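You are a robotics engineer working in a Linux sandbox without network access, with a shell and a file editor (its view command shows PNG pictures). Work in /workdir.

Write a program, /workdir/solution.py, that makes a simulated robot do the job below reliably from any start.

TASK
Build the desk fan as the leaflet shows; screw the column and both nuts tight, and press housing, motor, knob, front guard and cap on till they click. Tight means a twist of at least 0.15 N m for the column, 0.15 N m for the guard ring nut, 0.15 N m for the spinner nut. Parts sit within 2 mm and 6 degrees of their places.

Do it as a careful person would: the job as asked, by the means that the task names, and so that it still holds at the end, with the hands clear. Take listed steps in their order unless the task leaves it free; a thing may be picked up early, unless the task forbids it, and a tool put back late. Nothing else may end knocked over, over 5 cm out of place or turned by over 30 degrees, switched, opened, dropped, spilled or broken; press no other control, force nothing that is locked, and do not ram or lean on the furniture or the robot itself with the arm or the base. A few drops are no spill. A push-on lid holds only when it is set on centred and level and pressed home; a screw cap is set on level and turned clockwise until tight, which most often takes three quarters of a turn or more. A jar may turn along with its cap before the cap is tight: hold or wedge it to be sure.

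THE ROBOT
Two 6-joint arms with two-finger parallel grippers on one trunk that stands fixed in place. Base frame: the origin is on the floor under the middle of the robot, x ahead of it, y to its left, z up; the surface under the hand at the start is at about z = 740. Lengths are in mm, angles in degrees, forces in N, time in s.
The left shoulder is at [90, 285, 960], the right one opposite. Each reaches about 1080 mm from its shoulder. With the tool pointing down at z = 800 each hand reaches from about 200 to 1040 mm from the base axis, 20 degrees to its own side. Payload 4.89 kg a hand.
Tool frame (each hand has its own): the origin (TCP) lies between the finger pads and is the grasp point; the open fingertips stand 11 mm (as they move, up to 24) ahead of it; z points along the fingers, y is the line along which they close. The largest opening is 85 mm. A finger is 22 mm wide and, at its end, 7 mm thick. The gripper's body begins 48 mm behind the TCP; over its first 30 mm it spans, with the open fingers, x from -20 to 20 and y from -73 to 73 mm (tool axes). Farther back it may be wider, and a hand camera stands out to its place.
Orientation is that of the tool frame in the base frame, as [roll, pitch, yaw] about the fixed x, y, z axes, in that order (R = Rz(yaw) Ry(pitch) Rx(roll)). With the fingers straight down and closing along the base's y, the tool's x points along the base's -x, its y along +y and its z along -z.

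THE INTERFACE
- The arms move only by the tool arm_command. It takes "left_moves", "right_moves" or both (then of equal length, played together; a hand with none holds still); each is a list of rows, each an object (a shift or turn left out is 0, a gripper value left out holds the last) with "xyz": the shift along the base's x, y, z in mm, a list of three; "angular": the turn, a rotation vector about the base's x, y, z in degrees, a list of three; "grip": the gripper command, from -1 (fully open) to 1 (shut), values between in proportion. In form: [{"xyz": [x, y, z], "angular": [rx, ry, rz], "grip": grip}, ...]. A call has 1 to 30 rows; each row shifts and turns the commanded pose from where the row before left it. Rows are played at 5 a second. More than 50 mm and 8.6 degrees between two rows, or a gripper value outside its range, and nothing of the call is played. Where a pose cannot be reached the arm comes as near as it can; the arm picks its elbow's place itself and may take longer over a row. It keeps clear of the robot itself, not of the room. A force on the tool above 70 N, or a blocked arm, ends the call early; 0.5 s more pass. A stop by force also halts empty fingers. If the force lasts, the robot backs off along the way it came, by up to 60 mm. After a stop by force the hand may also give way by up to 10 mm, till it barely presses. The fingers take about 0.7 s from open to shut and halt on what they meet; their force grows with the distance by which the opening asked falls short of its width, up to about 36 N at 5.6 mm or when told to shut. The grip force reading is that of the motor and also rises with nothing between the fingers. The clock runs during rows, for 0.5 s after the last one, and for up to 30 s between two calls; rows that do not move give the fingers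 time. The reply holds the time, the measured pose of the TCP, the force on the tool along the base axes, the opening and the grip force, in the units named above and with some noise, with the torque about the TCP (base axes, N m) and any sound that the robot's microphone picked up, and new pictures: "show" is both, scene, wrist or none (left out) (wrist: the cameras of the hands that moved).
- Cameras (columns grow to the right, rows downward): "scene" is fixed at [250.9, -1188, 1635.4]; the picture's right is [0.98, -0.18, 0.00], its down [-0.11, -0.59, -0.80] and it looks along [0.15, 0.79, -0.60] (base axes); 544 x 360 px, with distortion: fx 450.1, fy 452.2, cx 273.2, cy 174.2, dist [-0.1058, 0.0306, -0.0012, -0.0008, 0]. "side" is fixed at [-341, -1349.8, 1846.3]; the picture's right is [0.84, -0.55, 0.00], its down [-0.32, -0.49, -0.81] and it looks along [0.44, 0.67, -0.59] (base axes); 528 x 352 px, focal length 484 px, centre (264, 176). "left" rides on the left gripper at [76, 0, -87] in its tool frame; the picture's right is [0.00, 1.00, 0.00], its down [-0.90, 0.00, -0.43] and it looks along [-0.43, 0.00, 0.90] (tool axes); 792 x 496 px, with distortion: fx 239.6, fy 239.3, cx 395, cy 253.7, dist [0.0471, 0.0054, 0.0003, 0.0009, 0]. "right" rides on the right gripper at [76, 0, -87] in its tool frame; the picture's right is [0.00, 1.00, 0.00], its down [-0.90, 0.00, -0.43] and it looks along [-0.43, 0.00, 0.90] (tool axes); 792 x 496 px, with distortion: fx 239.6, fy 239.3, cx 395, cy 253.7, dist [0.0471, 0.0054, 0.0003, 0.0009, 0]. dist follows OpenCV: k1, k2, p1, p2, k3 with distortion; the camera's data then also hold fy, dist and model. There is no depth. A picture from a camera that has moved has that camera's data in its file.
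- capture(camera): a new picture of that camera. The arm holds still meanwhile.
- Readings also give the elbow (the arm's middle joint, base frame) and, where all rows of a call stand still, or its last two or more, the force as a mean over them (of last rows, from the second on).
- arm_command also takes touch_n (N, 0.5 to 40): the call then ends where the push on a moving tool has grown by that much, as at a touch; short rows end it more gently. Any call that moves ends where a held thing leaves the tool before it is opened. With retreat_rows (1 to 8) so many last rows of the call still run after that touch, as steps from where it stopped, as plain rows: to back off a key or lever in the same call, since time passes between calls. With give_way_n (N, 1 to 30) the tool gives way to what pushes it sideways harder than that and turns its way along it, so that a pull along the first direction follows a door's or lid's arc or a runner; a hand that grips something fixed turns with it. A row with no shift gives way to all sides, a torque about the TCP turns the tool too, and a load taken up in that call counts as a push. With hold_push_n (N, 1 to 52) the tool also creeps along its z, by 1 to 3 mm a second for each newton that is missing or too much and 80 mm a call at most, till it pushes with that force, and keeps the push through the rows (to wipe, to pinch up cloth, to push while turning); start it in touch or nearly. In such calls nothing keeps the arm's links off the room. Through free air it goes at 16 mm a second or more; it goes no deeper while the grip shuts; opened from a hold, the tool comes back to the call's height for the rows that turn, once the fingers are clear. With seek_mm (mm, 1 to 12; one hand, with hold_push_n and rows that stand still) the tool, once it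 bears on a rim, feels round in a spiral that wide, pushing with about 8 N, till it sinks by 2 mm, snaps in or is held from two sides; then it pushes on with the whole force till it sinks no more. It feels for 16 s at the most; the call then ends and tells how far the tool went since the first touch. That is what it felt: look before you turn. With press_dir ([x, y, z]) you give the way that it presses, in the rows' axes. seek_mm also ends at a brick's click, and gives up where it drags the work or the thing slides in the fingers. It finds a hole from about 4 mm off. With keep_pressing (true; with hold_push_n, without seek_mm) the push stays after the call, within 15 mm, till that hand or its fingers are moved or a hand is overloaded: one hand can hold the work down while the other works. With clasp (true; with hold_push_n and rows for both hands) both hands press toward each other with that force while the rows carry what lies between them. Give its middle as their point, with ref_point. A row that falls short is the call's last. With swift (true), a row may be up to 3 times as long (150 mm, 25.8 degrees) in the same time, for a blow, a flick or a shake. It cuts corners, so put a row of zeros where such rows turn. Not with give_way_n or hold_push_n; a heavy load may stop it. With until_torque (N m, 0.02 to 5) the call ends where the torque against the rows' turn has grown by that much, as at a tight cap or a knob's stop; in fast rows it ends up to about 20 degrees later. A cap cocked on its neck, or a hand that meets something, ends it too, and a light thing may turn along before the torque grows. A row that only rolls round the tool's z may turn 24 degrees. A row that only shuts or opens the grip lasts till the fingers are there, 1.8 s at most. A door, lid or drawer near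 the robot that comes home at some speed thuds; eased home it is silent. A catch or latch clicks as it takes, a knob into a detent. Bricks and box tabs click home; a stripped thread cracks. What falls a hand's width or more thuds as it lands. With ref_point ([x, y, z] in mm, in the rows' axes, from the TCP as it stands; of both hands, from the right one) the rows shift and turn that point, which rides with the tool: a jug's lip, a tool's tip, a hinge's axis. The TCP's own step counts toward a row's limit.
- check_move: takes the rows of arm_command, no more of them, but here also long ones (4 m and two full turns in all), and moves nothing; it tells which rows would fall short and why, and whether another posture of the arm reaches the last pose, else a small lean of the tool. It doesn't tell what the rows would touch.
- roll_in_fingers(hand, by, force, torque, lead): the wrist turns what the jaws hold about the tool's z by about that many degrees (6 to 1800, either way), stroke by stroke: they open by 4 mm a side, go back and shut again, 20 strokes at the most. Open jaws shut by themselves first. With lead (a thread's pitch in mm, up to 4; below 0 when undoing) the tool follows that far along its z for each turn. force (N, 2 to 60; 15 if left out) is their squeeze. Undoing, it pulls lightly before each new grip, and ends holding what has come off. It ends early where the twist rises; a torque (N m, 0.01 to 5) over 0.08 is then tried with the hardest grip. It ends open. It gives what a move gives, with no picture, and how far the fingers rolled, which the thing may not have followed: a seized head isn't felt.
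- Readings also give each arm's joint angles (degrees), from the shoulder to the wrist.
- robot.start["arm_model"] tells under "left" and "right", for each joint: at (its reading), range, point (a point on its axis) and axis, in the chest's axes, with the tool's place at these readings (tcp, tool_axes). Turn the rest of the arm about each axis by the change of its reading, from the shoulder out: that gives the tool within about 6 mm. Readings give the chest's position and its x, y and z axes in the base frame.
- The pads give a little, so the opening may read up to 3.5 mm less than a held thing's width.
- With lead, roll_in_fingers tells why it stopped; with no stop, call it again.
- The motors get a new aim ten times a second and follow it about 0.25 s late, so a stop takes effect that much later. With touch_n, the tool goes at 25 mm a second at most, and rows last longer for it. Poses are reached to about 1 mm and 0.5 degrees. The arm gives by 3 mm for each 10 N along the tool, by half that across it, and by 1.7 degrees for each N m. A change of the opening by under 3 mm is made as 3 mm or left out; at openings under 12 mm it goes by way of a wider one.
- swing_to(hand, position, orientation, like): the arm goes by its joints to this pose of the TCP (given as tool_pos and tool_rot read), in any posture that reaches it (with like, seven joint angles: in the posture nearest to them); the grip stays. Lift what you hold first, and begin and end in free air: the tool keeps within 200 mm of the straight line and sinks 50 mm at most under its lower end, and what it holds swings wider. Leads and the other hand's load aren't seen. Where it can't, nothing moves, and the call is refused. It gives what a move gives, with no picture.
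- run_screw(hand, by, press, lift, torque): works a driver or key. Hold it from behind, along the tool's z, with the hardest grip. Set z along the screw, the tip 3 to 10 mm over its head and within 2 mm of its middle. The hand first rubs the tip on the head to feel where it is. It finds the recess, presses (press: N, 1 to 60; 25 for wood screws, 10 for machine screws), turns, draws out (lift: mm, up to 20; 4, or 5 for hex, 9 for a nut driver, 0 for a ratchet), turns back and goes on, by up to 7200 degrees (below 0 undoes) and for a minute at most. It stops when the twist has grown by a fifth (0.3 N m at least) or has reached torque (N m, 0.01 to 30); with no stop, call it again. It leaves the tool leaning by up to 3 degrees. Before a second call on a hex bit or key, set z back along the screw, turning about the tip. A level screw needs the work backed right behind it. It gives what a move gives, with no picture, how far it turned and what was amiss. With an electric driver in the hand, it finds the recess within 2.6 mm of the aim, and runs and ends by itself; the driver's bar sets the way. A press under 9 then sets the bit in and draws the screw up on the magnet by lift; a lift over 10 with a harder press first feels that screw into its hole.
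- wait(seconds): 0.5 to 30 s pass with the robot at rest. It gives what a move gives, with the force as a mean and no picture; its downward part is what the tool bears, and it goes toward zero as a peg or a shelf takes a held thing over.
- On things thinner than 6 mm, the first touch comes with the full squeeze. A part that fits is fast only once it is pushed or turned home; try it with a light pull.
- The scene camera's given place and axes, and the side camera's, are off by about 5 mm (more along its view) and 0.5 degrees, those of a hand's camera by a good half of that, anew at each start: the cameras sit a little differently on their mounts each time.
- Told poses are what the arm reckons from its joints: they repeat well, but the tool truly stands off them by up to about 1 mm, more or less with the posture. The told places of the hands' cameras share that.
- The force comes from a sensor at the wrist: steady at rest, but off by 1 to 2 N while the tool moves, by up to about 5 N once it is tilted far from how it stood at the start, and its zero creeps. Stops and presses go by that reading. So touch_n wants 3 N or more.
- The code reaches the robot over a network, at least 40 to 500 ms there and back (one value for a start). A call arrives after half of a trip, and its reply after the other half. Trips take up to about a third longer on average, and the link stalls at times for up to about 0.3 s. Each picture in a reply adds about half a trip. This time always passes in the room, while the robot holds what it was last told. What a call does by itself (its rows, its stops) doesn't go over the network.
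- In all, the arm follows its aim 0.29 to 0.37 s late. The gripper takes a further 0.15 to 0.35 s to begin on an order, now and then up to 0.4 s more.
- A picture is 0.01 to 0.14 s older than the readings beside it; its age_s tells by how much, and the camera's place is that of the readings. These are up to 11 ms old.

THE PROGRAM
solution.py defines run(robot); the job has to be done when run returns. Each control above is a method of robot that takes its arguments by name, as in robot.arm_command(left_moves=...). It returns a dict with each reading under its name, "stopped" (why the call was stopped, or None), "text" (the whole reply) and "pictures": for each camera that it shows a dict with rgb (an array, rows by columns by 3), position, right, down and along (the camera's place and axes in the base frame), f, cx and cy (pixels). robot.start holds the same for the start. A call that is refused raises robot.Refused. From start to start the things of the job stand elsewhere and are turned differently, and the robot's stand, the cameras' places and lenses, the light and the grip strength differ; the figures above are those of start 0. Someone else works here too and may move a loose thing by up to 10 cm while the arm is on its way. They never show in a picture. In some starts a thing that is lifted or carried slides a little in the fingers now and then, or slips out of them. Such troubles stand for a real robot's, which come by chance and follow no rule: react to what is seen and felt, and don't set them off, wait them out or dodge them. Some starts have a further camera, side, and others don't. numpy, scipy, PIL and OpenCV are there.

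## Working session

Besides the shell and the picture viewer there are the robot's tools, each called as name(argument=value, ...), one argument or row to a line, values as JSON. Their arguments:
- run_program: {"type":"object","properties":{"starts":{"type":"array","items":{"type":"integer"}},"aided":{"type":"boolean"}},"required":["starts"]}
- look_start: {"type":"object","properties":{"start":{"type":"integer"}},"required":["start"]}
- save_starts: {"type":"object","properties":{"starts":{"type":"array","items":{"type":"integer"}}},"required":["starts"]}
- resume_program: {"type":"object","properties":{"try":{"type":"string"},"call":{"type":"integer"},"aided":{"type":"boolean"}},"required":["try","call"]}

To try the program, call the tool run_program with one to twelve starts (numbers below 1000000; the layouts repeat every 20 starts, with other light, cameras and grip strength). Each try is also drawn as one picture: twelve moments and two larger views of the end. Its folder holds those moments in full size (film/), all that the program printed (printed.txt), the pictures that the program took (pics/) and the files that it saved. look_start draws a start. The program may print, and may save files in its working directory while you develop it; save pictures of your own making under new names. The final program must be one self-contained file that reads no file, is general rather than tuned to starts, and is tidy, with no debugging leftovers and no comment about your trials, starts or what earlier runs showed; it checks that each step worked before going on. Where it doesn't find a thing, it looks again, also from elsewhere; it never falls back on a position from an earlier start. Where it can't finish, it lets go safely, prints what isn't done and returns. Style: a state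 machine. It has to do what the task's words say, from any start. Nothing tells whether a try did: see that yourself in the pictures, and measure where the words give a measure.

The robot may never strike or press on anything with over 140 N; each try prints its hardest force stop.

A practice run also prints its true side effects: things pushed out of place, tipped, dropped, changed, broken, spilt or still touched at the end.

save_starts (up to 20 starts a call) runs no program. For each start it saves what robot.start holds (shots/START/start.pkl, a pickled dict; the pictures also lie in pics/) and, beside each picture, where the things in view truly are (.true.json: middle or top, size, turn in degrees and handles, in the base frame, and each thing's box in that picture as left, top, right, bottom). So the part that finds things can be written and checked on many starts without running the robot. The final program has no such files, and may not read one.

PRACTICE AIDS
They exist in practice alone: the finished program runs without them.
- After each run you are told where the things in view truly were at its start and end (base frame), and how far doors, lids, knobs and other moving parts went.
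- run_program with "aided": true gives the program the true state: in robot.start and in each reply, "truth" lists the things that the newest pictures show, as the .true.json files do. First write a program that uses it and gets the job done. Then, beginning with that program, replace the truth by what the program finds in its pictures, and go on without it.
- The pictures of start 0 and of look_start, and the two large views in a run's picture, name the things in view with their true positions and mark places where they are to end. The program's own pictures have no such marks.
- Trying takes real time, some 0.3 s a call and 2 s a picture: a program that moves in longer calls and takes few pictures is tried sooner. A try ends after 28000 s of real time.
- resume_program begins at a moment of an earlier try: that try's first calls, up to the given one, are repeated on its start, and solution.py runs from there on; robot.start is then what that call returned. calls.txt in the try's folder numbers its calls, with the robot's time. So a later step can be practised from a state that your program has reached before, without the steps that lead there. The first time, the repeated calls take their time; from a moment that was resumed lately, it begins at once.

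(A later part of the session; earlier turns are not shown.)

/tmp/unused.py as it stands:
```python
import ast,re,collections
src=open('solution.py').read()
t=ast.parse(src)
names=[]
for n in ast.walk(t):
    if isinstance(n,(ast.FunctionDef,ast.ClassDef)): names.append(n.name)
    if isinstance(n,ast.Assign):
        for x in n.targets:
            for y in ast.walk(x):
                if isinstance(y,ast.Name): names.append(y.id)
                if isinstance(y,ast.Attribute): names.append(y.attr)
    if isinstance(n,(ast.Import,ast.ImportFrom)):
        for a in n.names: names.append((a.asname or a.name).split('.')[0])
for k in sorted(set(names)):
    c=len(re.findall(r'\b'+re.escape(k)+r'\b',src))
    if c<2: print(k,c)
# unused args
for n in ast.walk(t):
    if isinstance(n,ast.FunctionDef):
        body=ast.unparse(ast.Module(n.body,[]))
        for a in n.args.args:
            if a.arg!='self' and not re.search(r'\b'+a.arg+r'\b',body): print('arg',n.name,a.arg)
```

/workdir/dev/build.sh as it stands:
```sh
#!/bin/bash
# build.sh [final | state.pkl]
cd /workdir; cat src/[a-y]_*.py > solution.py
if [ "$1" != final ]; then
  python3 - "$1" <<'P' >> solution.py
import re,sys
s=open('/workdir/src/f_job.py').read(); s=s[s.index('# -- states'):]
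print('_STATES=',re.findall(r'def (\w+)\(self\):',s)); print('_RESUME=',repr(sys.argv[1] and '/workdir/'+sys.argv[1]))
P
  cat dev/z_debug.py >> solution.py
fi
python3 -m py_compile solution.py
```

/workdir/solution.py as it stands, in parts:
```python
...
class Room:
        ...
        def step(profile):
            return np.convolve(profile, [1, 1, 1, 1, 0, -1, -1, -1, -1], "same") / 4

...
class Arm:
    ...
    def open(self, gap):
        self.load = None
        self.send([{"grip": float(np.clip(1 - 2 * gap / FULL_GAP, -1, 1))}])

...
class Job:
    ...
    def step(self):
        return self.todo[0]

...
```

run_program(
  starts=[4123,318,300,301,306,312],
  aided=true,
)

```text
start 4123: the program ran to its end; ended at 1606 s after 766 calls; force stops 0; side effects: none; picture: runs/074_start4123/film.png
truly, at the start (base frame, mm): desk fan base middle [549.0, 34.0, 769.0], turned -14.0 degrees; ballast weight middle [491.0, 219.0, 751.0], turned -168.0 degrees; ballast weight middle [635.0, 438.0, 751.0], turned 157.0 degrees; battery pack middle [678.0, 324.0, 751.0], turned -150.0 degrees; speed switch middle [542.0, 235.0, 759.0], turned -21.0 degrees; base cover middle [724.0, 126.0, 755.0], turned 175.0 degrees; rear guard middle [795.0, 338.0, 760.0], turned -94.0 degrees; propeller middle [744.0, -171.0, 752.0], turned -31.0 degrees; column middle [495.0, 374.0, 754.0], turned 150.0 degrees; speed knob middle [768.0, -14.0, 747.0], turned -102.0 degrees; motor housing middle [566.0, -141.0, 770.0], turned -84.0 degrees; desk fan motor middle [482.0, -163.0, 778.0], turned -53.0 degrees; guard ring nut middle [489.0, -327.0, 746.0], turned -151.0 degrees; spinner nut middle [518.0, -421.0, 749.0], turned -117.0 degrees; front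 guard middle [718.0, -402.0, 767.0], turned -117.0 degrees; hub cap middle [699.0, 18.0, 747.0], turned -94.0 degrees
truly, at the end (base frame, mm): desk fan base middle [549.0, 33.0, 769.0], turned -27.0 degrees; ballast weight middle [578.0, 18.0, 755.0], turned 153.0 degrees; ballast weight middle [520.0, 47.0, 755.0], turned -27.0 degrees; battery pack middle [563.0, 63.0, 755.0], turned 154.0 degrees; speed switch middle [532.0, 1.0, 763.0], turned 153.0 degrees; base cover middle [549.0, 33.0, 769.0], turned -25.0 degrees; rear guard middle [549.0, 33.0, 904.0], turned -132.0 degrees; propeller middle [550.0, 34.0, 924.0], turned -29.0 degrees; column middle [549.0, 33.0, 817.0], turned -39.0 degrees; speed knob middle [532.0, 1.0, 782.0], turned -53.0 degrees; motor housing middle [549.0, 33.0, 869.0], turned -77.0 degrees; desk fan motor middle [549.0, 33.0, 910.0], turned -47.0 degrees; guard ring nut middle [549.0, 33.0, 893.0], turned -142.0 degrees; spinner nut middle [549.0, 33.0, 945.0], turned -103.0 degrees; front guard middle [549.0, 33.0, 945.0], turned -66.0 degrees; hub cap middle [549.0, 33.0, 970.0], turned -68.0 degrees
UNDO column grip 27.8 dz 1.4 0.15:2 0.18:2 0.21:2 0.24:2
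UNDO guard ring nut grip 26.7 dz 0.6 0.15:2 0.18:2 0.21:2 0.24:2
UNDO spinner nut grip 27.4 dz 0.9 0.15:2 0.18:2 0.21:3 0.24:no(-0.10)
the fan is built

start 318: the program ran to its end; ended at 2232 s after 969 calls; force stops 0; side effects: none; picture: runs/074_start318/film.png
truly, at the start (base frame, mm): desk fan base middle [542.0, 57.0, 769.0], turned -47.0 degrees; ballast weight middle [545.0, 201.0, 751.0], turned -77.0 degrees; ballast weight middle [579.0, 261.0, 751.0], turned 21.0 degrees; battery pack middle [524.0, 267.0, 751.0], turned 179.0 degrees; speed switch middle [603.0, 457.0, 759.0], turned 26.0 degrees; base cover middle [725.0, 129.0, 755.0], turned -85.0 degrees; rear guard middle [731.0, 321.0, 760.0], turned 5.0 degrees; propeller middle [704.0, -156.0, 752.0], turned 101.0 degrees; column middle [550.0, 388.0, 754.0], turned 81.0 degrees; speed knob middle [712.0, -28.0, 747.0], turned -101.0 degrees; motor housing middle [536.0, -90.0, 770.0], turned 178.0 degrees; desk fan motor middle [572.0, -222.0, 754.0], turned -84.0 degrees; guard ring nut middle [481.0, -246.0, 746.0], turned -76.0 degrees; spinner nut middle [550.0, -324.0, 749.0], turned 171.0 degrees; front guard middle [754.0, -369.0, 767.0], turned -78.0 degrees; hub cap middle [784.0, -23.0, 747.0], turned -169.0 degrees
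truly, at the end (base frame, mm): desk fan base middle [557.0, 60.0, 769.0], turned -40.0 degrees; ballast weight middle [582.0, 40.0, 755.0], turned -40.0 degrees; ballast weight middle [533.0, 81.0, 755.0], turned 140.0 degrees; battery pack middle [579.0, 86.0, 755.0], turned 140.0 degrees; speed switch middle [534.0, 32.0, 763.0], turned -130.0 degrees; base cover middle [557.0, 60.0, 769.0], turned -40.0 degrees; rear guard middle [557.0, 60.0, 904.0], turned -33.0 degrees; propeller middle [555.0, 61.0, 924.0], turned 100.0 degrees; column middle [557.0, 60.0, 817.0], turned -138.0 degrees; speed knob middle [534.0, 32.0, 782.0], turned -68.0 degrees; motor housing middle [557.0, 60.0, 869.0], turned -161.0 degrees; desk fan motor middle [557.0, 60.0, 910.0], turned 94.0 degrees; guard ring nut middle [557.0, 60.0, 893.0], turned -50.0 degrees; spinner nut middle [557.0, 60.0, 945.0], turned 152.0 degrees; front guard middle [557.0, 60.0, 945.0], turned -44.0 degrees; hub cap middle [557.0, 60.0, 970.0], turned -150.0 degrees
carry: the ballast weight slipped out of the fingers
UNDO column grip 31.3 dz 0.8 0.15:2 0.18:2 0.21:2 0.24:3
inspect: the rear guard is not where it was
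insert: the rear guard does not go into its seat
insert: the rear guard does not go into its seat
UNDO guard ring nut grip 32.1 dz 0.9 0.15:3 0.18:2 0.21:2 0.24:2
UNDO spinner nut grip 31.5 dz 0.9 0.15:2 0.18:2 0.21:3 0.24:no(-0.05)
the fan is built

start 300: the program ran to its end; ended at 1684 s after 905 calls; force stops 0; side effects: none; picture: runs/074_start300/film.png
truly, at the start (base frame, mm): desk fan base middle [450.0, -33.0, 769.0], turned -89.0 degrees; ballast weight middle [339.0, -62.0, 751.0], turned 157.0 degrees; ballast weight middle [302.0, 280.0, 751.0], turned 162.0 degrees; battery pack middle [628.0, 326.0, 751.0], turned -106.0 degrees; speed switch middle [350.0, 250.0, 759.0], turned -135.0 degrees; base cover middle [432.0, 127.0, 755.0], turned 163.0 degrees; rear guard middle [502.0, 337.0, 760.0], turned -94.0 degrees; propeller middle [522.0, -201.0, 752.0], turned 94.0 degrees; column middle [327.0, 384.0, 754.0], turned 167.0 degrees; speed knob middle [560.0, 62.0, 747.0], turned -107.0 degrees; motor housing middle [370.0, -206.0, 770.0], turned -90.0 degrees; desk fan motor middle [281.0, -158.0, 754.0], turned 111.0 degrees; guard ring nut middle [343.0, -291.0, 746.0], turned -89.0 degrees; spinner nut middle [303.0, -401.0, 749.0], turned -116.0 degrees; front guard middle [510.0, -405.0, 767.0], turned -61.0 degrees; hub cap middle [582.0, -58.0, 747.0], turned -85.0 degrees
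truly, at the end (base frame, mm): desk fan base middle [403.0, -109.0, 769.0], turned -77.0 degrees; ballast weight middle [396.0, -78.0, 755.0], turned 103.0 degrees; ballast weight middle [410.0, -140.0, 755.0], turned -77.0 degrees; battery pack middle [434.0, -102.0, 755.0], turned 103.0 degrees; speed switch middle [367.0, -118.0, 763.0], turned 13.0 degrees; base cover middle [402.0, -109.0, 769.0], turned -77.0 degrees; rear guard middle [402.0, -109.0, 904.0], turned -151.0 degrees; propeller middle [401.0, -108.0, 924.0], turned 89.0 degrees; column middle [403.0, -109.0, 817.0], turned -137.0 degrees; speed knob middle [367.0, -118.0, 782.0], turned -153.0 degrees; motor housing middle [403.0, -109.0, 869.0], turned -87.0 degrees; desk fan motor middle [403.0, -109.0, 910.0], turned -33.0 degrees; guard ring nut middle [403.0, -109.0, 893.0], turned -76.0 degrees; spinner nut middle [403.0, -109.0, 945.0], turned -150.0 degrees; front guard middle [402.0, -109.0, 945.0], turned -17.0 degrees; hub cap middle [402.0, -109.0, 970.0], turned -101.0 degrees
set_up: the fan's base is not where it was
UNDO column grip 33.9 dz 0.9 0.15:2 0.18:2 0.21:2 0.24:3
UNDO guard ring nut grip 33.4 dz 1.1 0.15:2 0.18:2 0.21:2 0.24:2
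UNDO spinner nut grip 33.8 dz 1.0 0.15:2 0.18:2 0.21:3 0.24:no(-0.10)
the fan is built

start 301: the program ran to its end; ended at 1356 s after 724 calls; force stops 0; side effects: none; picture: runs/074_start301/film.png
truly, at the start (base frame, mm): desk fan base middle [701.0, 28.0, 769.0], turned -95.0 degrees; ballast weight middle [764.0, -129.0, 751.0], turned 37.0 degrees; ballast weight middle [642.0, 143.0, 751.0], turned 68.0 degrees; battery pack middle [678.0, 192.0, 751.0], turned 8.0 degrees; speed switch middle [901.0, 126.0, 759.0], turned -167.0 degrees; base cover middle [803.0, 183.0, 755.0], turned -94.0 degrees; rear guard middle [843.0, 384.0, 760.0], turned -101.0 degrees; propeller middle [870.0, -145.0, 752.0], turned 180.0 degrees; column middle [637.0, 376.0, 773.0], turned -112.0 degrees; speed knob middle [915.0, 58.0, 747.0], turned -88.0 degrees; motor housing middle [675.0, -122.0, 770.0], turned -69.0 degrees; desk fan motor middle [598.0, -94.0, 778.0], turned -62.0 degrees; guard ring nut middle [604.0, -258.0, 746.0], turned -97.0 degrees; spinner nut middle [641.0, -328.0, 749.0], turned -133.0 degrees; front guard middle [782.0, -297.0, 767.0], turned -87.0 degrees; hub cap middle [902.0, -31.0, 747.0], turned -93.0 degrees
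truly, at the end (base frame, mm): desk fan base middle [707.0, 29.0, 769.0], turned -97.0 degrees; ballast weight middle [712.0, 61.0, 755.0], turned 82.0 degrees; ballast weight middle [704.0, -2.0, 755.0], turned -97.0 degrees; battery pack middle [740.0, 25.0, 755.0], turned -98.0 degrees; speed switch middle [672.0, 34.0, 763.0], turned -7.0 degrees; base cover middle [707.0, 29.0, 769.0], turned -98.0 degrees; rear guard middle [708.0, 30.0, 904.0], turned -128.0 degrees; propeller middle [706.0, 28.0, 924.0], turned 170.0 degrees; column middle [707.0, 29.0, 817.0], turned -172.0 degrees; speed knob middle [672.0, 34.0, 782.0], turned -158.0 degrees; motor housing middle [707.0, 29.0, 869.0], turned -65.0 degrees; desk fan motor middle [707.0, 29.0, 910.0], turned -56.0 degrees; guard ring nut middle [707.0, 29.0, 893.0], turned -90.0 degrees; spinner nut middle [707.0, 29.0, 945.0], turned -136.0 degrees; front guard middle [708.0, 30.0, 945.0], turned -63.0 degrees; hub cap middle [708.0, 30.0, 970.0], turned -56.0 degrees
pick: the fingers did not close on the speed switch
UNDO column grip 33.8 dz 0.9 0.15:2 0.18:2 0.21:2 0.24:no(-0.06)
UNDO guard ring nut grip 33.2 dz 1.6 0.15:2 0.18:2 0.21:2 0.24:2
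UNDO spinner nut grip 33.7 dz 0.7 0.15:2 0.18:2 0.21:no(-0.02)
the fan is built

start 306: the program ran to its end; ended at 1433 s after 783 calls; force stops 0; side effects: none; picture: runs/074_start306/film.png
truly, at the start (base frame, mm): desk fan base middle [718.0, -30.0, 769.0], turned -86.0 degrees; ballast weight middle [573.0, -5.0, 751.0], turned 53.0 degrees; ballast weight middle [643.0, 144.0, 751.0], turned 36.0 degrees; battery pack middle [666.0, 69.0, 751.0], turned -4.0 degrees; speed switch middle [636.0, 301.0, 759.0], turned -144.0 degrees; base cover middle [813.0, 152.0, 755.0], turned -71.0 degrees; rear guard middle [818.0, 344.0, 760.0], turned -86.0 degrees; propeller middle [816.0, -213.0, 752.0], turned 98.0 degrees; column middle [626.0, 235.0, 773.0], turned -50.0 degrees; speed knob middle [866.0, -12.0, 747.0], turned -53.0 degrees; motor housing middle [598.0, -82.0, 770.0], turned -108.0 degrees; desk fan motor middle [576.0, -218.0, 754.0], turned -69.0 degrees; guard ring nut middle [650.0, -258.0, 746.0], turned -115.0 degrees; spinner nut middle [653.0, -362.0, 749.0], turned -68.0 degrees; front guard middle [834.0, -391.0, 767.0], turned -95.0 degrees; hub cap middle [836.0, -101.0, 747.0], turned -68.0 degrees
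truly, at the end (base frame, mm): desk fan base middle [725.0, -25.0, 769.0], turned -100.0 degrees; ballast weight middle [719.0, -56.0, 755.0], turned -100.0 degrees; ballast weight middle [730.0, 7.0, 755.0], turned 80.0 degrees; battery pack middle [757.0, -31.0, 755.0], turned -100.0 degrees; speed switch middle [690.0, -18.0, 763.0], turned -10.0 degrees; base cover middle [725.0, -24.0, 769.0], turned -102.0 degrees; rear guard middle [724.0, -24.0, 904.0], turned -135.0 degrees; propeller middle [723.0, -24.0, 924.0], turned 88.0 degrees; column middle [725.0, -25.0, 817.0], turned -114.0 degrees; speed knob middle [690.0, -18.0, 782.0], turned -17.0 degrees; motor housing middle [725.0, -25.0, 869.0], turned -117.0 degrees; desk fan motor middle [725.0, -25.0, 910.0], turned 79.0 degrees; guard ring nut middle [725.0, -25.0, 893.0], turned -124.0 degrees; spinner nut middle [725.0, -25.0, 945.0], turned -89.0 degrees; front guard middle [724.0, -24.0, 945.0], turned -66.0 degrees; hub cap middle [724.0, -24.0, 970.0], turned -93.0 degrees
UNDO column grip 29.7 dz 0.9 0.15:2 0.18:2 0.21:2 0.24:3
carry: the rear guard slipped out of the fingers
UNDO guard ring nut grip 28.5 dz 0.9 0.15:2 0.18:2 0.21:2 0.24:3
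UNDO spinner nut grip 29.5 dz 1.2 0.15:2 0.18:2 0.21:3 0.24:3
the fan is built

start 312: the program ran to its end; ended at 1549 s after 652 calls; force stops 0; side effects: none; picture: runs/074_start312/film.png
truly, at the start (base frame, mm): desk fan base middle [598.0, 48.0, 769.0], turned -3.0 degrees; ballast weight middle [570.0, 209.0, 751.0], turned 95.0 degrees; ballast weight middle [517.0, 308.0, 751.0], turned -73.0 degrees; battery pack middle [621.0, 343.0, 751.0], turned -75.0 degrees; speed switch middle [494.0, 79.0, 759.0], turned 150.0 degrees; base cover middle [762.0, 143.0, 755.0], turned -168.0 degrees; rear guard middle [758.0, 357.0, 760.0], turned -103.0 degrees; propeller middle [702.0, -192.0, 752.0], turned 138.0 degrees; column middle [513.0, 376.0, 773.0], turned -111.0 degrees; speed knob middle [693.0, -1.0, 747.0], turned -102.0 degrees; motor housing middle [538.0, -150.0, 770.0], turned 95.0 degrees; desk fan motor middle [534.0, -255.0, 778.0], turned -109.0 degrees; guard ring nut middle [540.0, -337.0, 746.0], turned -74.0 degrees; spinner nut middle [459.0, -270.0, 749.0], turned -99.0 degrees; front guard middle [761.0, -381.0, 767.0], turned -107.0 degrees; hub cap middle [786.0, -62.0, 747.0], turned 60.0 degrees
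truly, at the end (base frame, mm): desk fan base middle [603.0, 53.0, 769.0], turned -1.0 degrees; ballast weight middle [634.0, 53.0, 755.0], turned -1.0 degrees; ballast weight middle [571.0, 54.0, 755.0], turned -2.0 degrees; battery pack middle [603.0, 86.0, 755.0], turned -2.0 degrees; speed switch middle [601.0, 18.0, 763.0], turned -1.0 degrees; base cover middle [603.0, 54.0, 769.0], turned -1.0 degrees; rear guard middle [602.0, 53.0, 904.0], turned -135.0 degrees; propeller middle [601.0, 52.0, 924.0], turned 149.0 degrees; column middle [603.0, 53.0, 817.0], turned -163.0 degrees; speed knob middle [601.0, 18.0, 782.0], turned -29.0 degrees; motor housing middle [603.0, 53.0, 869.0], turned 106.0 degrees; desk fan motor middle [603.0, 53.0, 910.0], turned -85.0 degrees; guard ring nut middle [603.0, 53.0, 893.0], turned -46.0 degrees; spinner nut middle [603.0, 53.0, 945.0], turned -124.0 degrees; front guard middle [602.0, 53.0, 945.0], turned -62.0 degrees; hub cap middle [602.0, 53.0, 970.0], turned 75.0 degrees
UNDO column grip 39.6 dz 1.1 0.15:2 0.18:2 0.21:2 0.24:no(-0.07)
UNDO guard ring nut grip 38.8 dz 1.3 0.15:3 0.18:3 0.21:no(0.00)
UNDO spinner nut grip 38.7 dz 0.7 0.15:2 0.18:3 0.21:3 0.24:3
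the fan is built
```

```bash
cd /workdir && dev/build.sh final && cp solution.py dev/final_v5.py && awk 'length>120' solution.py | wc -l && python3 /tmp/unused.py 2>&1 | tail -3; python3 - <<'P'
from PIL import Image, ImageDraw
import glob,os
fs=sorted(glob.glob('runs/066_start4897/pics/*.png'),key=lambda f:int(os.path.basename(f).split('_')[0]))[-18:]
fs=fs[:12]
W,H=330,260
im=Image.new('RGB',(W*4,H*3))
for k,f in enumerate(fs):
    p=Image.open(f).crop((231,150,561,410))
    ImageDraw.Draw(p).text((4,4),os.path.basename(f),fill='yellow')
    im.paste(p,(W*(k%4),H*(k//4)))
im.save('/tmp/m.png')
P
```

```text
0
__getitem__ 1
__matmul__ 1
__post_init__ 1
```

View /tmp/m.png

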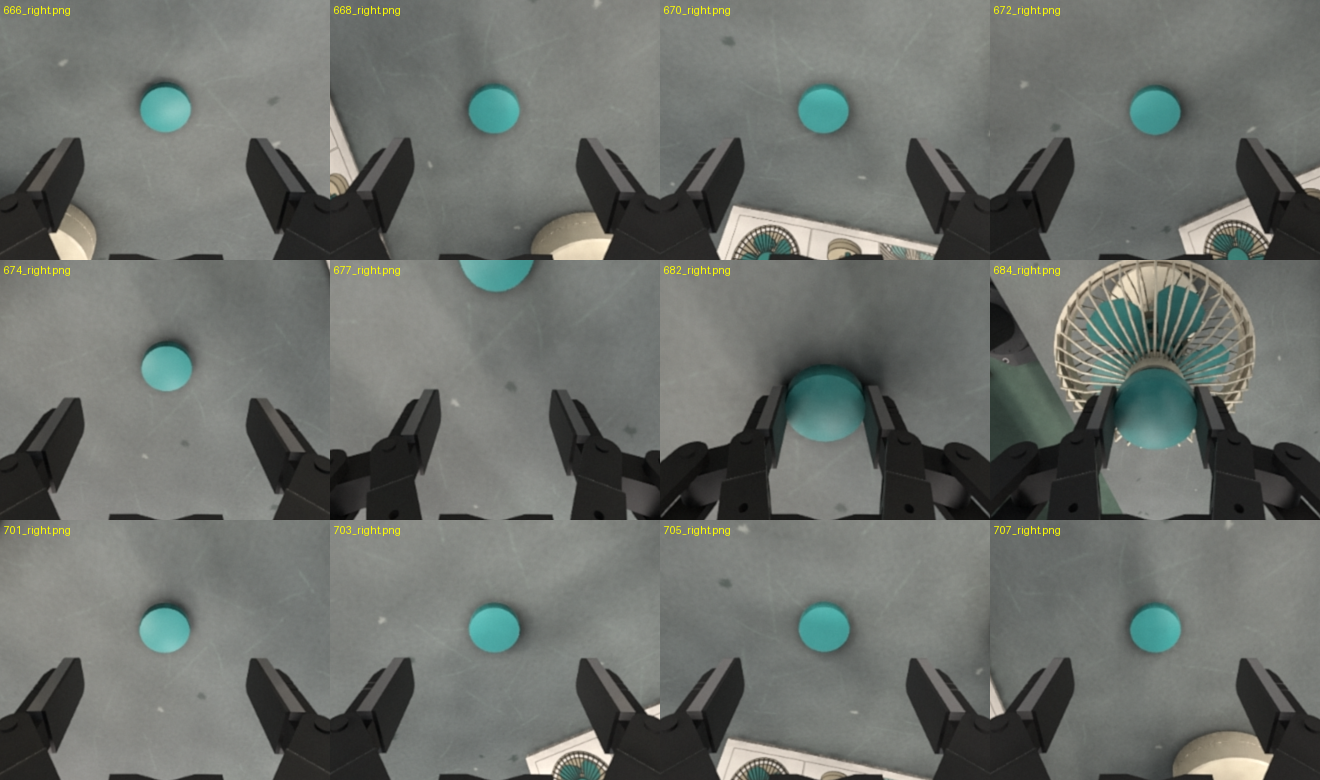

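run_program(
  starts=[5000,5102,5204,5305,5407,5508,5611,5713,5816,5919],
  aided=false,
)

```text
start 5000: the program ran to its end; ended at 1449 s after 733 calls; force stops 0; side effects: none; picture: runs/075_start5000/film.png
truly, at the start (base frame, mm): desk fan base middle [450.0, -33.0, 769.0], turned -89.0 degrees; ballast weight middle [339.0, -62.0, 751.0], turned 157.0 degrees; ballast weight middle [302.0, 280.0, 751.0], turned 162.0 degrees; battery pack middle [628.0, 326.0, 751.0], turned -106.0 degrees; speed switch middle [350.0, 250.0, 759.0], turned -135.0 degrees; base cover middle [432.0, 127.0, 755.0], turned 163.0 degrees; rear guard middle [502.0, 337.0, 760.0], turned -94.0 degrees; propeller middle [522.0, -201.0, 752.0], turned 94.0 degrees; column middle [327.0, 384.0, 754.0], turned 167.0 degrees; speed knob middle [560.0, 62.0, 747.0], turned -107.0 degrees; motor housing middle [370.0, -206.0, 770.0], turned -90.0 degrees; desk fan motor middle [281.0, -158.0, 754.0], turned 111.0 degrees; guard ring nut middle [343.0, -291.0, 746.0], turned -89.0 degrees; spinner nut middle [303.0, -401.0, 749.0], turned -116.0 degrees; front guard middle [510.0, -405.0, 767.0], turned -61.0 degrees; hub cap middle [582.0, -58.0, 747.0], turned -85.0 degrees
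truly, at the end (base frame, mm): desk fan base middle [458.0, -38.0, 769.0], turned -77.0 degrees; ballast weight middle [451.0, -7.0, 755.0], turned 103.0 degrees; ballast weight middle [465.0, -70.0, 755.0], turned -77.0 degrees; battery pack middle [490.0, -31.0, 755.0], turned 103.0 degrees; speed switch middle [423.0, -47.0, 763.0], turned 13.0 degrees; base cover middle [458.0, -38.0, 769.0], turned -75.0 degrees; rear guard middle [458.0, -39.0, 904.0], turned -139.0 degrees; propeller middle [456.0, -38.0, 924.0], turned 100.0 degrees; column middle [458.0, -38.0, 817.0], turned 170.0 degrees; speed knob middle [423.0, -47.0, 782.0], turned -154.0 degrees; motor housing middle [458.0, -38.0, 869.0], turned -68.0 degrees; desk fan motor middle [458.0, -38.0, 910.0], turned -57.0 degrees; guard ring nut middle [458.0, -38.0, 893.0], turned -82.0 degrees; spinner nut middle [458.0, -38.0, 945.0], turned -124.0 degrees; front guard middle [458.0, -39.0, 945.0], turned -16.0 degrees; hub cap middle [458.0, -39.0, 970.0], turned -91.0 degrees
the fan is built

start 5102: the program ran to its end; ended at 1161 s after 589 calls; force stops 0; side effects: none; picture: runs/075_start5102/film.png
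truly, at the start (base frame, mm): desk fan base middle [649.0, -10.0, 769.0], turned -82.0 degrees; ballast weight middle [559.0, 289.0, 751.0], turned 79.0 degrees; ballast weight middle [590.0, 101.0, 751.0], turned 131.0 degrees; battery pack middle [666.0, 387.0, 751.0], turned -70.0 degrees; speed switch middle [525.0, 67.0, 759.0], turned 105.0 degrees; base cover middle [706.0, 144.0, 755.0], turned -89.0 degrees; rear guard middle [785.0, 332.0, 760.0], turned -95.0 degrees; propeller middle [672.0, -194.0, 752.0], turned 122.0 degrees; column middle [642.0, 300.0, 754.0], turned 143.0 degrees; speed knob middle [759.0, 33.0, 747.0], turned -86.0 degrees; motor housing middle [525.0, -88.0, 770.0], turned -67.0 degrees; desk fan motor middle [472.0, -223.0, 778.0], turned -60.0 degrees; guard ring nut middle [534.0, -328.0, 746.0], turned -101.0 degrees; spinner nut middle [547.0, -398.0, 749.0], turned -75.0 degrees; front guard middle [708.0, -386.0, 767.0], turned -113.0 degrees; hub cap middle [769.0, -61.0, 747.0], turned -86.0 degrees
truly, at the end (base frame, mm): desk fan base middle [655.0, -11.0, 769.0], turned -84.0 degrees; ballast weight middle [658.0, -43.0, 755.0], turned -84.0 degrees; ballast weight middle [651.0, 21.0, 755.0], turned 96.0 degrees; battery pack middle [688.0, -7.0, 755.0], turned -84.0 degrees; speed switch middle [619.0, -15.0, 763.0], turned -84.0 degrees; base cover middle [655.0, -11.0, 769.0], turned -84.0 degrees; rear guard middle [654.0, -11.0, 904.0], turned -129.0 degrees; propeller middle [653.0, -11.0, 924.0], turned 118.0 degrees; column middle [655.0, -11.0, 817.0], turned -140.0 degrees; speed knob middle [619.0, -15.0, 782.0], turned -140.0 degrees; motor housing middle [655.0, -11.0, 869.0], turned -72.0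 degrees; desk fan motor middle [655.0, -11.0, 910.0], turned -37.0 degrees; guard ring nut middle [655.0, -11.0, 893.0], turned -86.0 degrees; spinner nut middle [655.0, -11.0, 945.0], turned -69.0 degrees; front guard middle [654.0, -11.0, 945.0], turned -74.0 degrees; hub cap middle [654.0, -11.0, 970.0], turned -49.0 degrees
inspect: the base cover is not where it was
the fan is built

start 5204: the program ran to its end; ended at 1151 s after 569 calls; force stops 0; side effects: none; picture: runs/075_start5204/film.png
truly, at the start (base frame, mm): desk fan base middle [637.0, -18.0, 769.0], turned -91.0 degrees; ballast weight middle [474.0, 297.0, 751.0], turned 77.0 degrees; ballast weight middle [530.0, 120.0, 751.0], turned 151.0 degrees; battery pack middle [604.0, 383.0, 751.0], turned 21.0 degrees; speed switch middle [539.0, 29.0, 759.0], turned 152.0 degrees; base cover middle [686.0, 142.0, 755.0], turned -98.0 degrees; rear guard middle [739.0, 364.0, 760.0], turned -71.0 degrees; propeller middle [750.0, -171.0, 752.0], turned 162.0 degrees; column middle [544.0, 350.0, 754.0], turned -96.0 degrees; speed knob middle [738.0, -31.0, 747.0], turned -96.0 degrees; motor housing middle [523.0, -150.0, 770.0], turned -142.0 degrees; desk fan motor middle [644.0, -216.0, 778.0], turned -111.0 degrees; guard ring nut middle [557.0, -288.0, 746.0], turned -74.0 degrees; spinner nut middle [476.0, -292.0, 749.0], turned -121.0 degrees; front guard middle [774.0, -370.0, 767.0], turned -147.0 degrees; hub cap middle [799.0, -33.0, 747.0], turned -80.0 degrees
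truly, at the end (base frame, mm): desk fan base middle [642.0, -16.0, 769.0], turned -87.0 degrees; ballast weight middle [644.0, -48.0, 755.0], turned -87.0 degrees; ballast weight middle [641.0, 15.0, 755.0], turned 93.0 degrees; battery pack middle [675.0, -15.0, 755.0], turned -87.0 degrees; speed switch middle [606.0, -19.0, 763.0], turned -87.0 degrees; base cover middle [642.0, -17.0, 769.0], turned -88.0 degrees; rear guard middle [642.0, -16.0, 904.0], turned -108.0 degrees; propeller middle [641.0, -18.0, 924.0], turned 157.0 degrees; column middle [642.0, -16.0, 817.0], turned 139.0 degrees; speed knob middle [606.0, -19.0, 782.0], turned -94.0 degrees; motor housing middle [642.0, -16.0, 869.0], turned -129.0 degrees; desk fan motor middle [642.0, -16.0, 910.0], turned -99.0 degrees; guard ring nut middle [642.0, -16.0, 893.0], turned -73.0 degrees; spinner nut middle [642.0, -16.0, 945.0], turned -128.0 degrees; front guard middle [642.0, -16.0, 945.0], turned -118.0 degrees; hub cap middle [642.0, -16.0, 970.0], turned -35.0 degrees
the fan is built

start 5305: the program ran to its end; ended at 1298 s after 609 calls; force stops 0; side effects: none; picture: runs/075_start5305/film.png
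truly, at the start (base frame, mm): desk fan base middle [584.0, 37.0, 769.0], turned 31.0 degrees; ballast weight middle [746.0, 101.0, 751.0], turned -128.0 degrees; ballast weight middle [667.0, 170.0, 751.0], turned 15.0 degrees; battery pack middle [607.0, 205.0, 751.0], turned -136.0 degrees; speed switch middle [783.0, -79.0, 759.0], turned -25.0 degrees; base cover middle [853.0, 151.0, 755.0], turned 0.0 degrees; rear guard middle [822.0, 364.0, 760.0], turned -106.0 degrees; propeller middle [836.0, -181.0, 752.0], turned -160.0 degrees; column middle [677.0, 356.0, 754.0], turned 53.0 degrees; speed knob middle [734.0, -72.0, 747.0], turned -54.0 degrees; motor housing middle [655.0, -104.0, 770.0], turned -161.0 degrees; desk fan motor middle [644.0, -246.0, 754.0], turned -34.0 degrees; guard ring nut middle [659.0, -329.0, 746.0], turned -38.0 degrees; spinner nut middle [787.0, -287.0, 749.0], turned -80.0 degrees; front guard middle [804.0, -404.0, 767.0], turned -82.0 degrees; hub cap middle [786.0, 7.0, 747.0], turned -101.0 degrees
truly, at the end (base frame, mm): desk fan base middle [584.0, 38.0, 769.0], turned 29.0 degrees; ballast weight middle [612.0, 53.0, 755.0], turned -152.0 degrees; ballast weight middle [556.0, 22.0, 755.0], turned -151.0 degrees; battery pack middle [568.0, 66.0, 755.0], turned -151.0 degrees; speed switch middle [601.0, 6.0, 763.0], turned -151.0 degrees; base cover middle [584.0, 37.0, 769.0], turned 29.0 degrees; rear guard middle [583.0, 38.0, 904.0], turned -143.0 degrees; propeller middle [584.0, 36.0, 924.0], turned -162.0 degrees; column middle [584.0, 38.0, 817.0], turned -144.0 degrees; speed knob middle [601.0, 6.0, 782.0], turned -101.0 degrees; motor housing middle [584.0, 38.0, 869.0], turned -153.0 degrees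; desk fan motor middle [584.0, 38.0, 910.0], turned 145.0 degrees; guard ring nut middle [584.0, 38.0, 893.0], turned -15.0 degrees; spinner nut middle [584.0, 38.0, 945.0], turned -84.0 degrees; front guard middle [583.0, 38.0, 945.0], turned -50.0 degrees; hub cap middle [583.0, 38.0, 970.0], turned -99.0 degrees
the fan is built

start 5407: the program ran to its end; ended at 1301 s after 654 calls; force stops 0; side effects: none; picture: runs/075_start5407/film.png
truly, at the start (base frame, mm): desk fan base middle [607.0, 19.0, 769.0], turned -130.0 degrees; ballast weight middle [609.0, 305.0, 751.0], turned 65.0 degrees; ballast weight middle [599.0, 411.0, 751.0], turned 179.0 degrees; battery pack middle [824.0, 428.0, 751.0], turned 111.0 degrees; speed switch middle [675.0, 137.0, 759.0], turned 148.0 degrees; base cover middle [821.0, 109.0, 755.0], turned -90.0 degrees; rear guard middle [814.0, 311.0, 760.0], turned -90.0 degrees; propeller middle [789.0, -189.0, 752.0], turned -178.0 degrees; column middle [678.0, 398.0, 754.0], turned 177.0 degrees; speed knob middle [872.0, 10.0, 747.0], turned 2.0 degrees; motor housing middle [635.0, -117.0, 770.0], turned -102.0 degrees; desk fan motor middle [621.0, -249.0, 778.0], turned -115.0 degrees; guard ring nut middle [683.0, -263.0, 746.0], turned -90.0 degrees; spinner nut middle [642.0, -377.0, 749.0], turned 138.0 degrees; front guard middle [879.0, -358.0, 767.0], turned -71.0 degrees; hub cap middle [759.0, -82.0, 747.0], turned 38.0 degrees
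truly, at the end (base frame, mm): desk fan base middle [609.0, 16.0, 769.0], turned -132.0 degrees; ballast weight middle [631.0, 39.0, 755.0], turned 48.0 degrees; ballast weight middle [588.0, -7.0, 755.0], turned 48.0 degrees; battery pack middle [634.0, -6.0, 755.0], turned -131.0 degrees; speed switch middle [582.0, 40.0, 763.0], turned -132.0 degrees; base cover middle [610.0, 16.0, 769.0], turned -132.0 degrees; rear guard middle [610.0, 17.0, 904.0], turned -138.0 degrees; propeller middle [609.0, 14.0, 924.0], turned -176.0 degrees; column middle [609.0, 16.0, 817.0], turned -155.0 degrees; speed knob middle [582.0, 40.0, 782.0], turned 51.0 degrees; motor housing middle [609.0, 16.0, 869.0], turned -98.0 degrees; desk fan motor middle [609.0, 16.0, 910.0], turned -97.0 degrees; guard ring nut middle [609.0, 16.0, 893.0], turned -80.0 degrees; spinner nut middle [609.0, 16.0, 945.0], turned 113.0 degrees; front guard middle [610.0, 17.0, 945.0], turned -42.0 degrees; hub cap middle [610.0, 17.0, 970.0], turned 52.0 degrees
carry: the base cover slipped out of the fingers
insert: the rear guard does not go into its seat
the fan is built

start 5508: the program ran to its end; ended at 1095 s after 570 calls; force stops 0; side effects: none; picture: runs/075_start5508/film.png
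truly, at the start (base frame, mm): desk fan base middle [745.0, 35.0, 769.0], turned -90.0 degrees; ballast weight middle [628.0, 190.0, 751.0], turned -100.0 degrees; ballast weight middle [640.0, 138.0, 751.0], turned -94.0 degrees; battery pack middle [651.0, 338.0, 751.0], turned 93.0 degrees; speed switch middle [567.0, 149.0, 759.0], turned -32.0 degrees; base cover middle [810.0, 196.0, 755.0], turned -97.0 degrees; rear guard middle [789.0, 388.0, 760.0], turned 177.0 degrees; propeller middle [832.0, -143.0, 752.0], turned 117.0 degrees; column middle [652.0, 399.0, 773.0], turned -91.0 degrees; speed knob middle [845.0, 64.0, 747.0], turned -97.0 degrees; motor housing middle [621.0, 26.0, 770.0], turned 116.0 degrees; desk fan motor middle [688.0, -166.0, 778.0], turned -90.0 degrees; guard ring nut middle [661.0, -261.0, 746.0], turned -66.0 degrees; spinner nut middle [600.0, -350.0, 749.0], turned -61.0 degrees; front guard middle [802.0, -322.0, 767.0], turned -78.0 degrees; hub cap middle [870.0, -7.0, 747.0], turned -142.0 degrees
truly, at the end (base frame, mm): desk fan base middle [748.0, 39.0, 769.0], turned -85.0 degrees; ballast weight middle [745.0, 71.0, 755.0], turned -85.0 degrees; ballast weight middle [750.0, 7.0, 755.0], turned 95.0 degrees; battery pack middle [781.0, 42.0, 755.0], turned 95.0 degrees; speed switch middle [712.0, 36.0, 763.0], turned 95.0 degrees; base cover middle [747.0, 39.0, 769.0], turned -85.0 degrees; rear guard middle [748.0, 39.0, 904.0], turned 145.0 degrees; propeller middle [746.0, 39.0, 924.0], turned 112.0 degrees; column middle [748.0, 39.0, 817.0], turned -135.0 degrees; speed knob middle [712.0, 36.0, 782.0], turned -90.0 degrees; motor housing middle [748.0, 39.0, 869.0], turned 112.0 degrees; desk fan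 motor middle [748.0, 39.0, 910.0], turned -78.0 degrees; guard ring nut middle [748.0, 39.0, 893.0], turned -46.0 degrees; spinner nut middle [748.0, 39.0, 945.0], turned -81.0 degrees; front guard middle [748.0, 39.0, 945.0], turned -46.0 degrees; hub cap middle [748.0, 39.0, 970.0], turned 169.0 degrees
the fan is built

start 5611: the program ran to its end; ended at 1171 s after 596 calls; force stops 0; side effects: none; picture: runs/075_start5611/film.png
truly, at the start (base frame, mm): desk fan base middle [745.0, -30.0, 769.0], turned 0.0 degrees; ballast weight middle [590.0, -32.0, 751.0], turned 144.0 degrees; ballast weight middle [927.0, 29.0, 751.0], turned 47.0 degrees; battery pack middle [651.0, 337.0, 751.0], turned -178.0 degrees; speed switch middle [732.0, 74.0, 759.0], turned 159.0 degrees; base cover middle [857.0, 147.0, 755.0], turned -14.0 degrees; rear guard middle [914.0, 323.0, 760.0], turned 100.0 degrees; propeller middle [866.0, -177.0, 752.0], turned -83.0 degrees; column middle [596.0, 360.0, 773.0], turned -58.0 degrees; speed knob middle [841.0, 3.0, 747.0], turned -91.0 degrees; motor housing middle [625.0, -115.0, 770.0], turned -78.0 degrees; desk fan motor middle [688.0, -237.0, 778.0], turned -70.0 degrees; guard ring nut middle [646.0, -318.0, 746.0], turned -122.0 degrees; spinner nut middle [656.0, -415.0, 749.0], turned -90.0 degrees; front guard middle [787.0, -401.0, 767.0], turned -83.0 degrees; hub cap middle [905.0, -60.0, 747.0], turned 20.0 degrees
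truly, at the end (base frame, mm): desk fan base middle [748.0, -23.0, 769.0], turned 1.0 degrees; ballast weight middle [717.0, -24.0, 755.0], turned -179.0 degrees; ballast weight middle [780.0, -23.0, 755.0], turned -179.0 degrees; battery pack middle [748.0, 9.0, 755.0], turned -179.0 degrees; speed switch middle [749.0, -59.0, 763.0], turned 2.0 degrees; base cover middle [748.0, -23.0, 769.0], turned 0.0 degrees; rear guard middle [748.0, -23.0, 904.0], turned 79.0 degrees; propeller middle [750.0, -24.0, 924.0], turned -80.0 degrees; column middle [748.0, -23.0, 817.0], turned -110.0 degrees; speed knob middle [749.0, -59.0, 782.0], turned -74.0 degrees; motor housing middle [748.0, -23.0, 869.0], turned -77.0 degrees; desk fan motor middle [748.0, -23.0, 910.0], turned -56.0 degrees; guard ring nut middle [748.0, -23.0, 893.0], turned -122.0 degrees; spinner nut middle [748.0, -23.0, 945.0], turned -92.0 degrees; front guard middle [748.0, -23.0, 945.0], turned -52.0 degrees; hub cap middle [748.0, -23.0, 970.0], turned 73.0 degrees
the fan is built

start 5713: the program ran to its end; ended at 1126 s after 576 calls; force stops 0; side effects: none; picture: runs/075_start5713/film.png
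truly, at the start (base frame, mm): desk fan base middle [653.0, 106.0, 769.0], turned -158.0 degrees; ballast weight middle [645.0, 453.0, 751.0], turned 120.0 degrees; ballast weight middle [798.0, 435.0, 751.0], turned 118.0 degrees; battery pack middle [738.0, -110.0, 751.0], turned -19.0 degrees; speed switch middle [598.0, 218.0, 759.0], turned -43.0 degrees; base cover middle [843.0, 139.0, 755.0], turned 104.0 degrees; rear guard middle [786.0, 313.0, 760.0], turned -88.0 degrees; propeller middle [835.0, -223.0, 752.0], turned -86.0 degrees; column middle [579.0, 372.0, 773.0], turned -100.0 degrees; speed knob middle [836.0, -41.0, 747.0], turned -56.0 degrees; motor housing middle [622.0, -38.0, 770.0], turned -87.0 degrees; desk fan motor middle [662.0, -244.0, 778.0], turned -91.0 degrees; guard ring nut middle [720.0, -254.0, 746.0], turned -8.0 degrees; spinner nut middle [661.0, -430.0, 749.0], turned -78.0 degrees; front guard middle [798.0, -381.0, 767.0], turned -92.0 degrees; hub cap middle [842.0, -103.0, 747.0], turned -100.0 degrees
truly, at the end (base frame, mm): desk fan base middle [655.0, 110.0, 769.0], turned -151.0 degrees; ballast weight middle [627.0, 95.0, 755.0], turned 28.0 degrees; ballast weight middle [683.0, 125.0, 755.0], turned 29.0 degrees; battery pack middle [671.0, 81.0, 755.0], turned -152.0 degrees; speed switch middle [638.0, 142.0, 763.0], turned 29.0 degrees; base cover middle [655.0, 110.0, 769.0], turned -151.0 degrees; rear guard middle [655.0, 110.0, 904.0], turned -101.0 degrees; propeller middle [657.0, 110.0, 924.0], turned -72.0 degrees; column middle [655.0, 110.0, 817.0], turned -140.0 degrees; speed knob middle [638.0, 142.0, 782.0], turned -73.0 degrees; motor housing middle [655.0, 110.0, 869.0], turned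 -79.0 degrees; desk fan motor middle [655.0, 110.0, 910.0], turned -55.0 degrees; guard ring nut middle [655.0, 110.0, 893.0], turned 12.0 degrees; spinner nut middle [655.0, 110.0, 945.0], turned -67.0 degrees; front guard middle [655.0, 110.0, 945.0], turned -46.0 degrees; hub cap middle [655.0, 110.0, 970.0], turned -85.0 degrees
the fan is built

start 5816: the program ran to its end; ended at 1188 s after 598 calls; force stops 0; side effects: none; picture: runs/075_start5816/film.png
truly, at the start (base frame, mm): desk fan base middle [539.0, 90.0, 769.0], turned 114.0 degrees; ballast weight middle [716.0, 79.0, 751.0], turned -129.0 degrees; ballast weight middle [625.0, 369.0, 751.0], turned -30.0 degrees; battery pack middle [531.0, 388.0, 751.0], turned 102.0 degrees; speed switch middle [802.0, 242.0, 759.0], turned 154.0 degrees; base cover middle [618.0, 258.0, 755.0], turned 94.0 degrees; rear guard middle [804.0, 451.0, 760.0], turned -62.0 degrees; propeller middle [789.0, -80.0, 752.0], turned -80.0 degrees; column middle [615.0, 484.0, 754.0], turned -173.0 degrees; speed knob middle [854.0, 189.0, 747.0], turned -30.0 degrees; motor housing middle [648.0, -81.0, 770.0], turned -63.0 degrees; desk fan motor middle [532.0, -44.0, 778.0], turned -113.0 degrees; guard ring nut middle [555.0, -196.0, 746.0], turned -63.0 degrees; spinner nut middle [641.0, -283.0, 749.0], turned -53.0 degrees; front guard middle [827.0, -280.0, 767.0], turned -117.0 degrees; hub cap middle [732.0, 159.0, 747.0], turned -80.0 degrees
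truly, at the end (base frame, mm): desk fan base middle [540.0, 87.0, 769.0], turned 117.0 degrees; ballast weight middle [525.0, 115.0, 755.0], turned 117.0 degrees; ballast weight middle [555.0, 58.0, 755.0], turned 117.0 degrees; battery pack middle [510.0, 72.0, 755.0], turned -62.0 degrees; speed switch middle [572.0, 103.0, 763.0], turned 117.0 degrees; base cover middle [540.0, 86.0, 769.0], turned 116.0 degrees; rear guard middle [540.0, 87.0, 904.0], turned -94.0 degrees; propeller middle [542.0, 87.0, 924.0], turned -78.0 degrees; column middle [540.0, 87.0, 817.0], turned -152.0 degrees; speed knob middle [572.0, 103.0, 782.0], turned -48.0 degrees; motor housing middle [540.0, 87.0, 869.0], turned -36.0 degrees; desk fan motor middle [540.0, 87.0, 910.0], turned -99.0 degrees; guard ring nut middle [540.0, 87.0, 893.0], turned -75.0 degrees; spinner nut middle [540.0, 87.0, 945.0], turned -56.0 degrees; front guard middle [540.0, 87.0, 945.0], turned -72.0 degrees; hub cap middle [540.0, 87.0, 970.0], turned -94.0 degrees
carry: the ballast weight slipped out of the fingers
the fan is built

start 5919: the program ran to its end; ended at 1331 s after 613 calls; force stops 0; side effects: none; picture: runs/075_start5919/film.png
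truly, at the start (base frame, mm): desk fan base middle [547.0, 24.0, 769.0], turned 159.0 degrees; ballast weight middle [503.0, 241.0, 751.0], turned 5.0 degrees; ballast weight middle [600.0, 234.0, 751.0], turned 144.0 degrees; battery pack middle [629.0, 364.0, 751.0], turned 109.0 degrees; speed switch middle [549.0, 229.0, 759.0], turned 15.0 degrees; base cover middle [739.0, 146.0, 755.0], turned -67.0 degrees; rear guard middle [754.0, 361.0, 760.0], turned -94.0 degrees; propeller middle [693.0, -226.0, 752.0], turned -83.0 degrees; column middle [560.0, 340.0, 754.0], turned 19.0 degrees; speed knob middle [807.0, -1.0, 747.0], turned -80.0 degrees; motor housing middle [526.0, -136.0, 770.0], turned -71.0 degrees; desk fan motor middle [558.0, -244.0, 754.0], turned 19.0 degrees; guard ring nut middle [566.0, -323.0, 746.0], turned -95.0 degrees; spinner nut middle [556.0, -394.0, 749.0], turned -80.0 degrees; front guard middle [699.0, -405.0, 767.0], turned -85.0 degrees; hub cap middle [744.0, -89.0, 747.0], turned 94.0 degrees
truly, at the end (base frame, mm): desk fan base middle [548.0, 27.0, 769.0], turned 161.0 degrees; ballast weight middle [518.0, 38.0, 755.0], turned 161.0 degrees; ballast weight middle [578.0, 17.0, 755.0], turned -19.0 degrees; battery pack middle [538.0, -3.0, 755.0], turned -19.0 degrees; speed switch middle [560.0, 62.0, 763.0], turned 161.0 degrees; base cover middle [548.0, 27.0, 769.0], turned 160.0 degrees; rear guard middle [549.0, 28.0, 904.0], turned -130.0 degrees; propeller middle [550.0, 27.0, 924.0], turned -80.0 degrees; column middle [548.0, 27.0, 817.0], turned -160.0 degrees; speed knob middle [560.0, 62.0, 782.0], turned -128.0 degrees; motor housing middle [548.0, 27.0, 869.0], turned -66.0 degrees; desk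 fan motor middle [548.0, 27.0, 910.0], turned 147.0 degrees; guard ring nut middle [548.0, 27.0, 893.0], turned -75.0 degrees; spinner nut middle [548.0, 27.0, 945.0], turned -64.0 degrees; front guard middle [549.0, 28.0, 945.0], turned -49.0 degrees; hub cap middle [549.0, 28.0, 970.0], turned 116.0 degrees
the fan is built
```

```bash
cd /workdir && cat > dev/h_yaw.py <<'P'

_yaw = [None]
def _note(self, tag):
    arm = self.plan.arm if self.plan else self.arms[0]
    t = self.robot.capture(camera='scene').get('truth')
    t = t if isinstance(t, list) else t['things']
    y = next((x['yaw'] for x in t if x['name'] == 'desk fan base'), None)
    if y is not None and _yaw[0] is not None and y != _yaw[0]:
        print(f'{self.step.kind.name[:6]} {tag} {y - _yaw[0]:+.0f}', end='; ')
    _yaw[0] = _yaw[0] if y is None else y
def _wrapnote(name):
    old = getattr(Job, name)
    def new(self, *a):
        if self.todo and self.step.fixing == 'screw':
            _note(self, 'before ' + name)
        out = old(self, *a)
        if self.todo and self.step.fixing == 'screw':
            _note(self, name + str(a or '') + (str(out) if name == 'turn_on' else ''))
        return out
    new.__name__ = name
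    setattr(Job, name, new)
for _n in ('wind_back', 'turn_on', 'release', 'insert'):
    _wrapnote(_n)
P
cp dev/final_v5.py solution.py && cat dev/h_yaw.py >> solution.py && python3 -m py_compile solution.py
```

```text
(no output)
```

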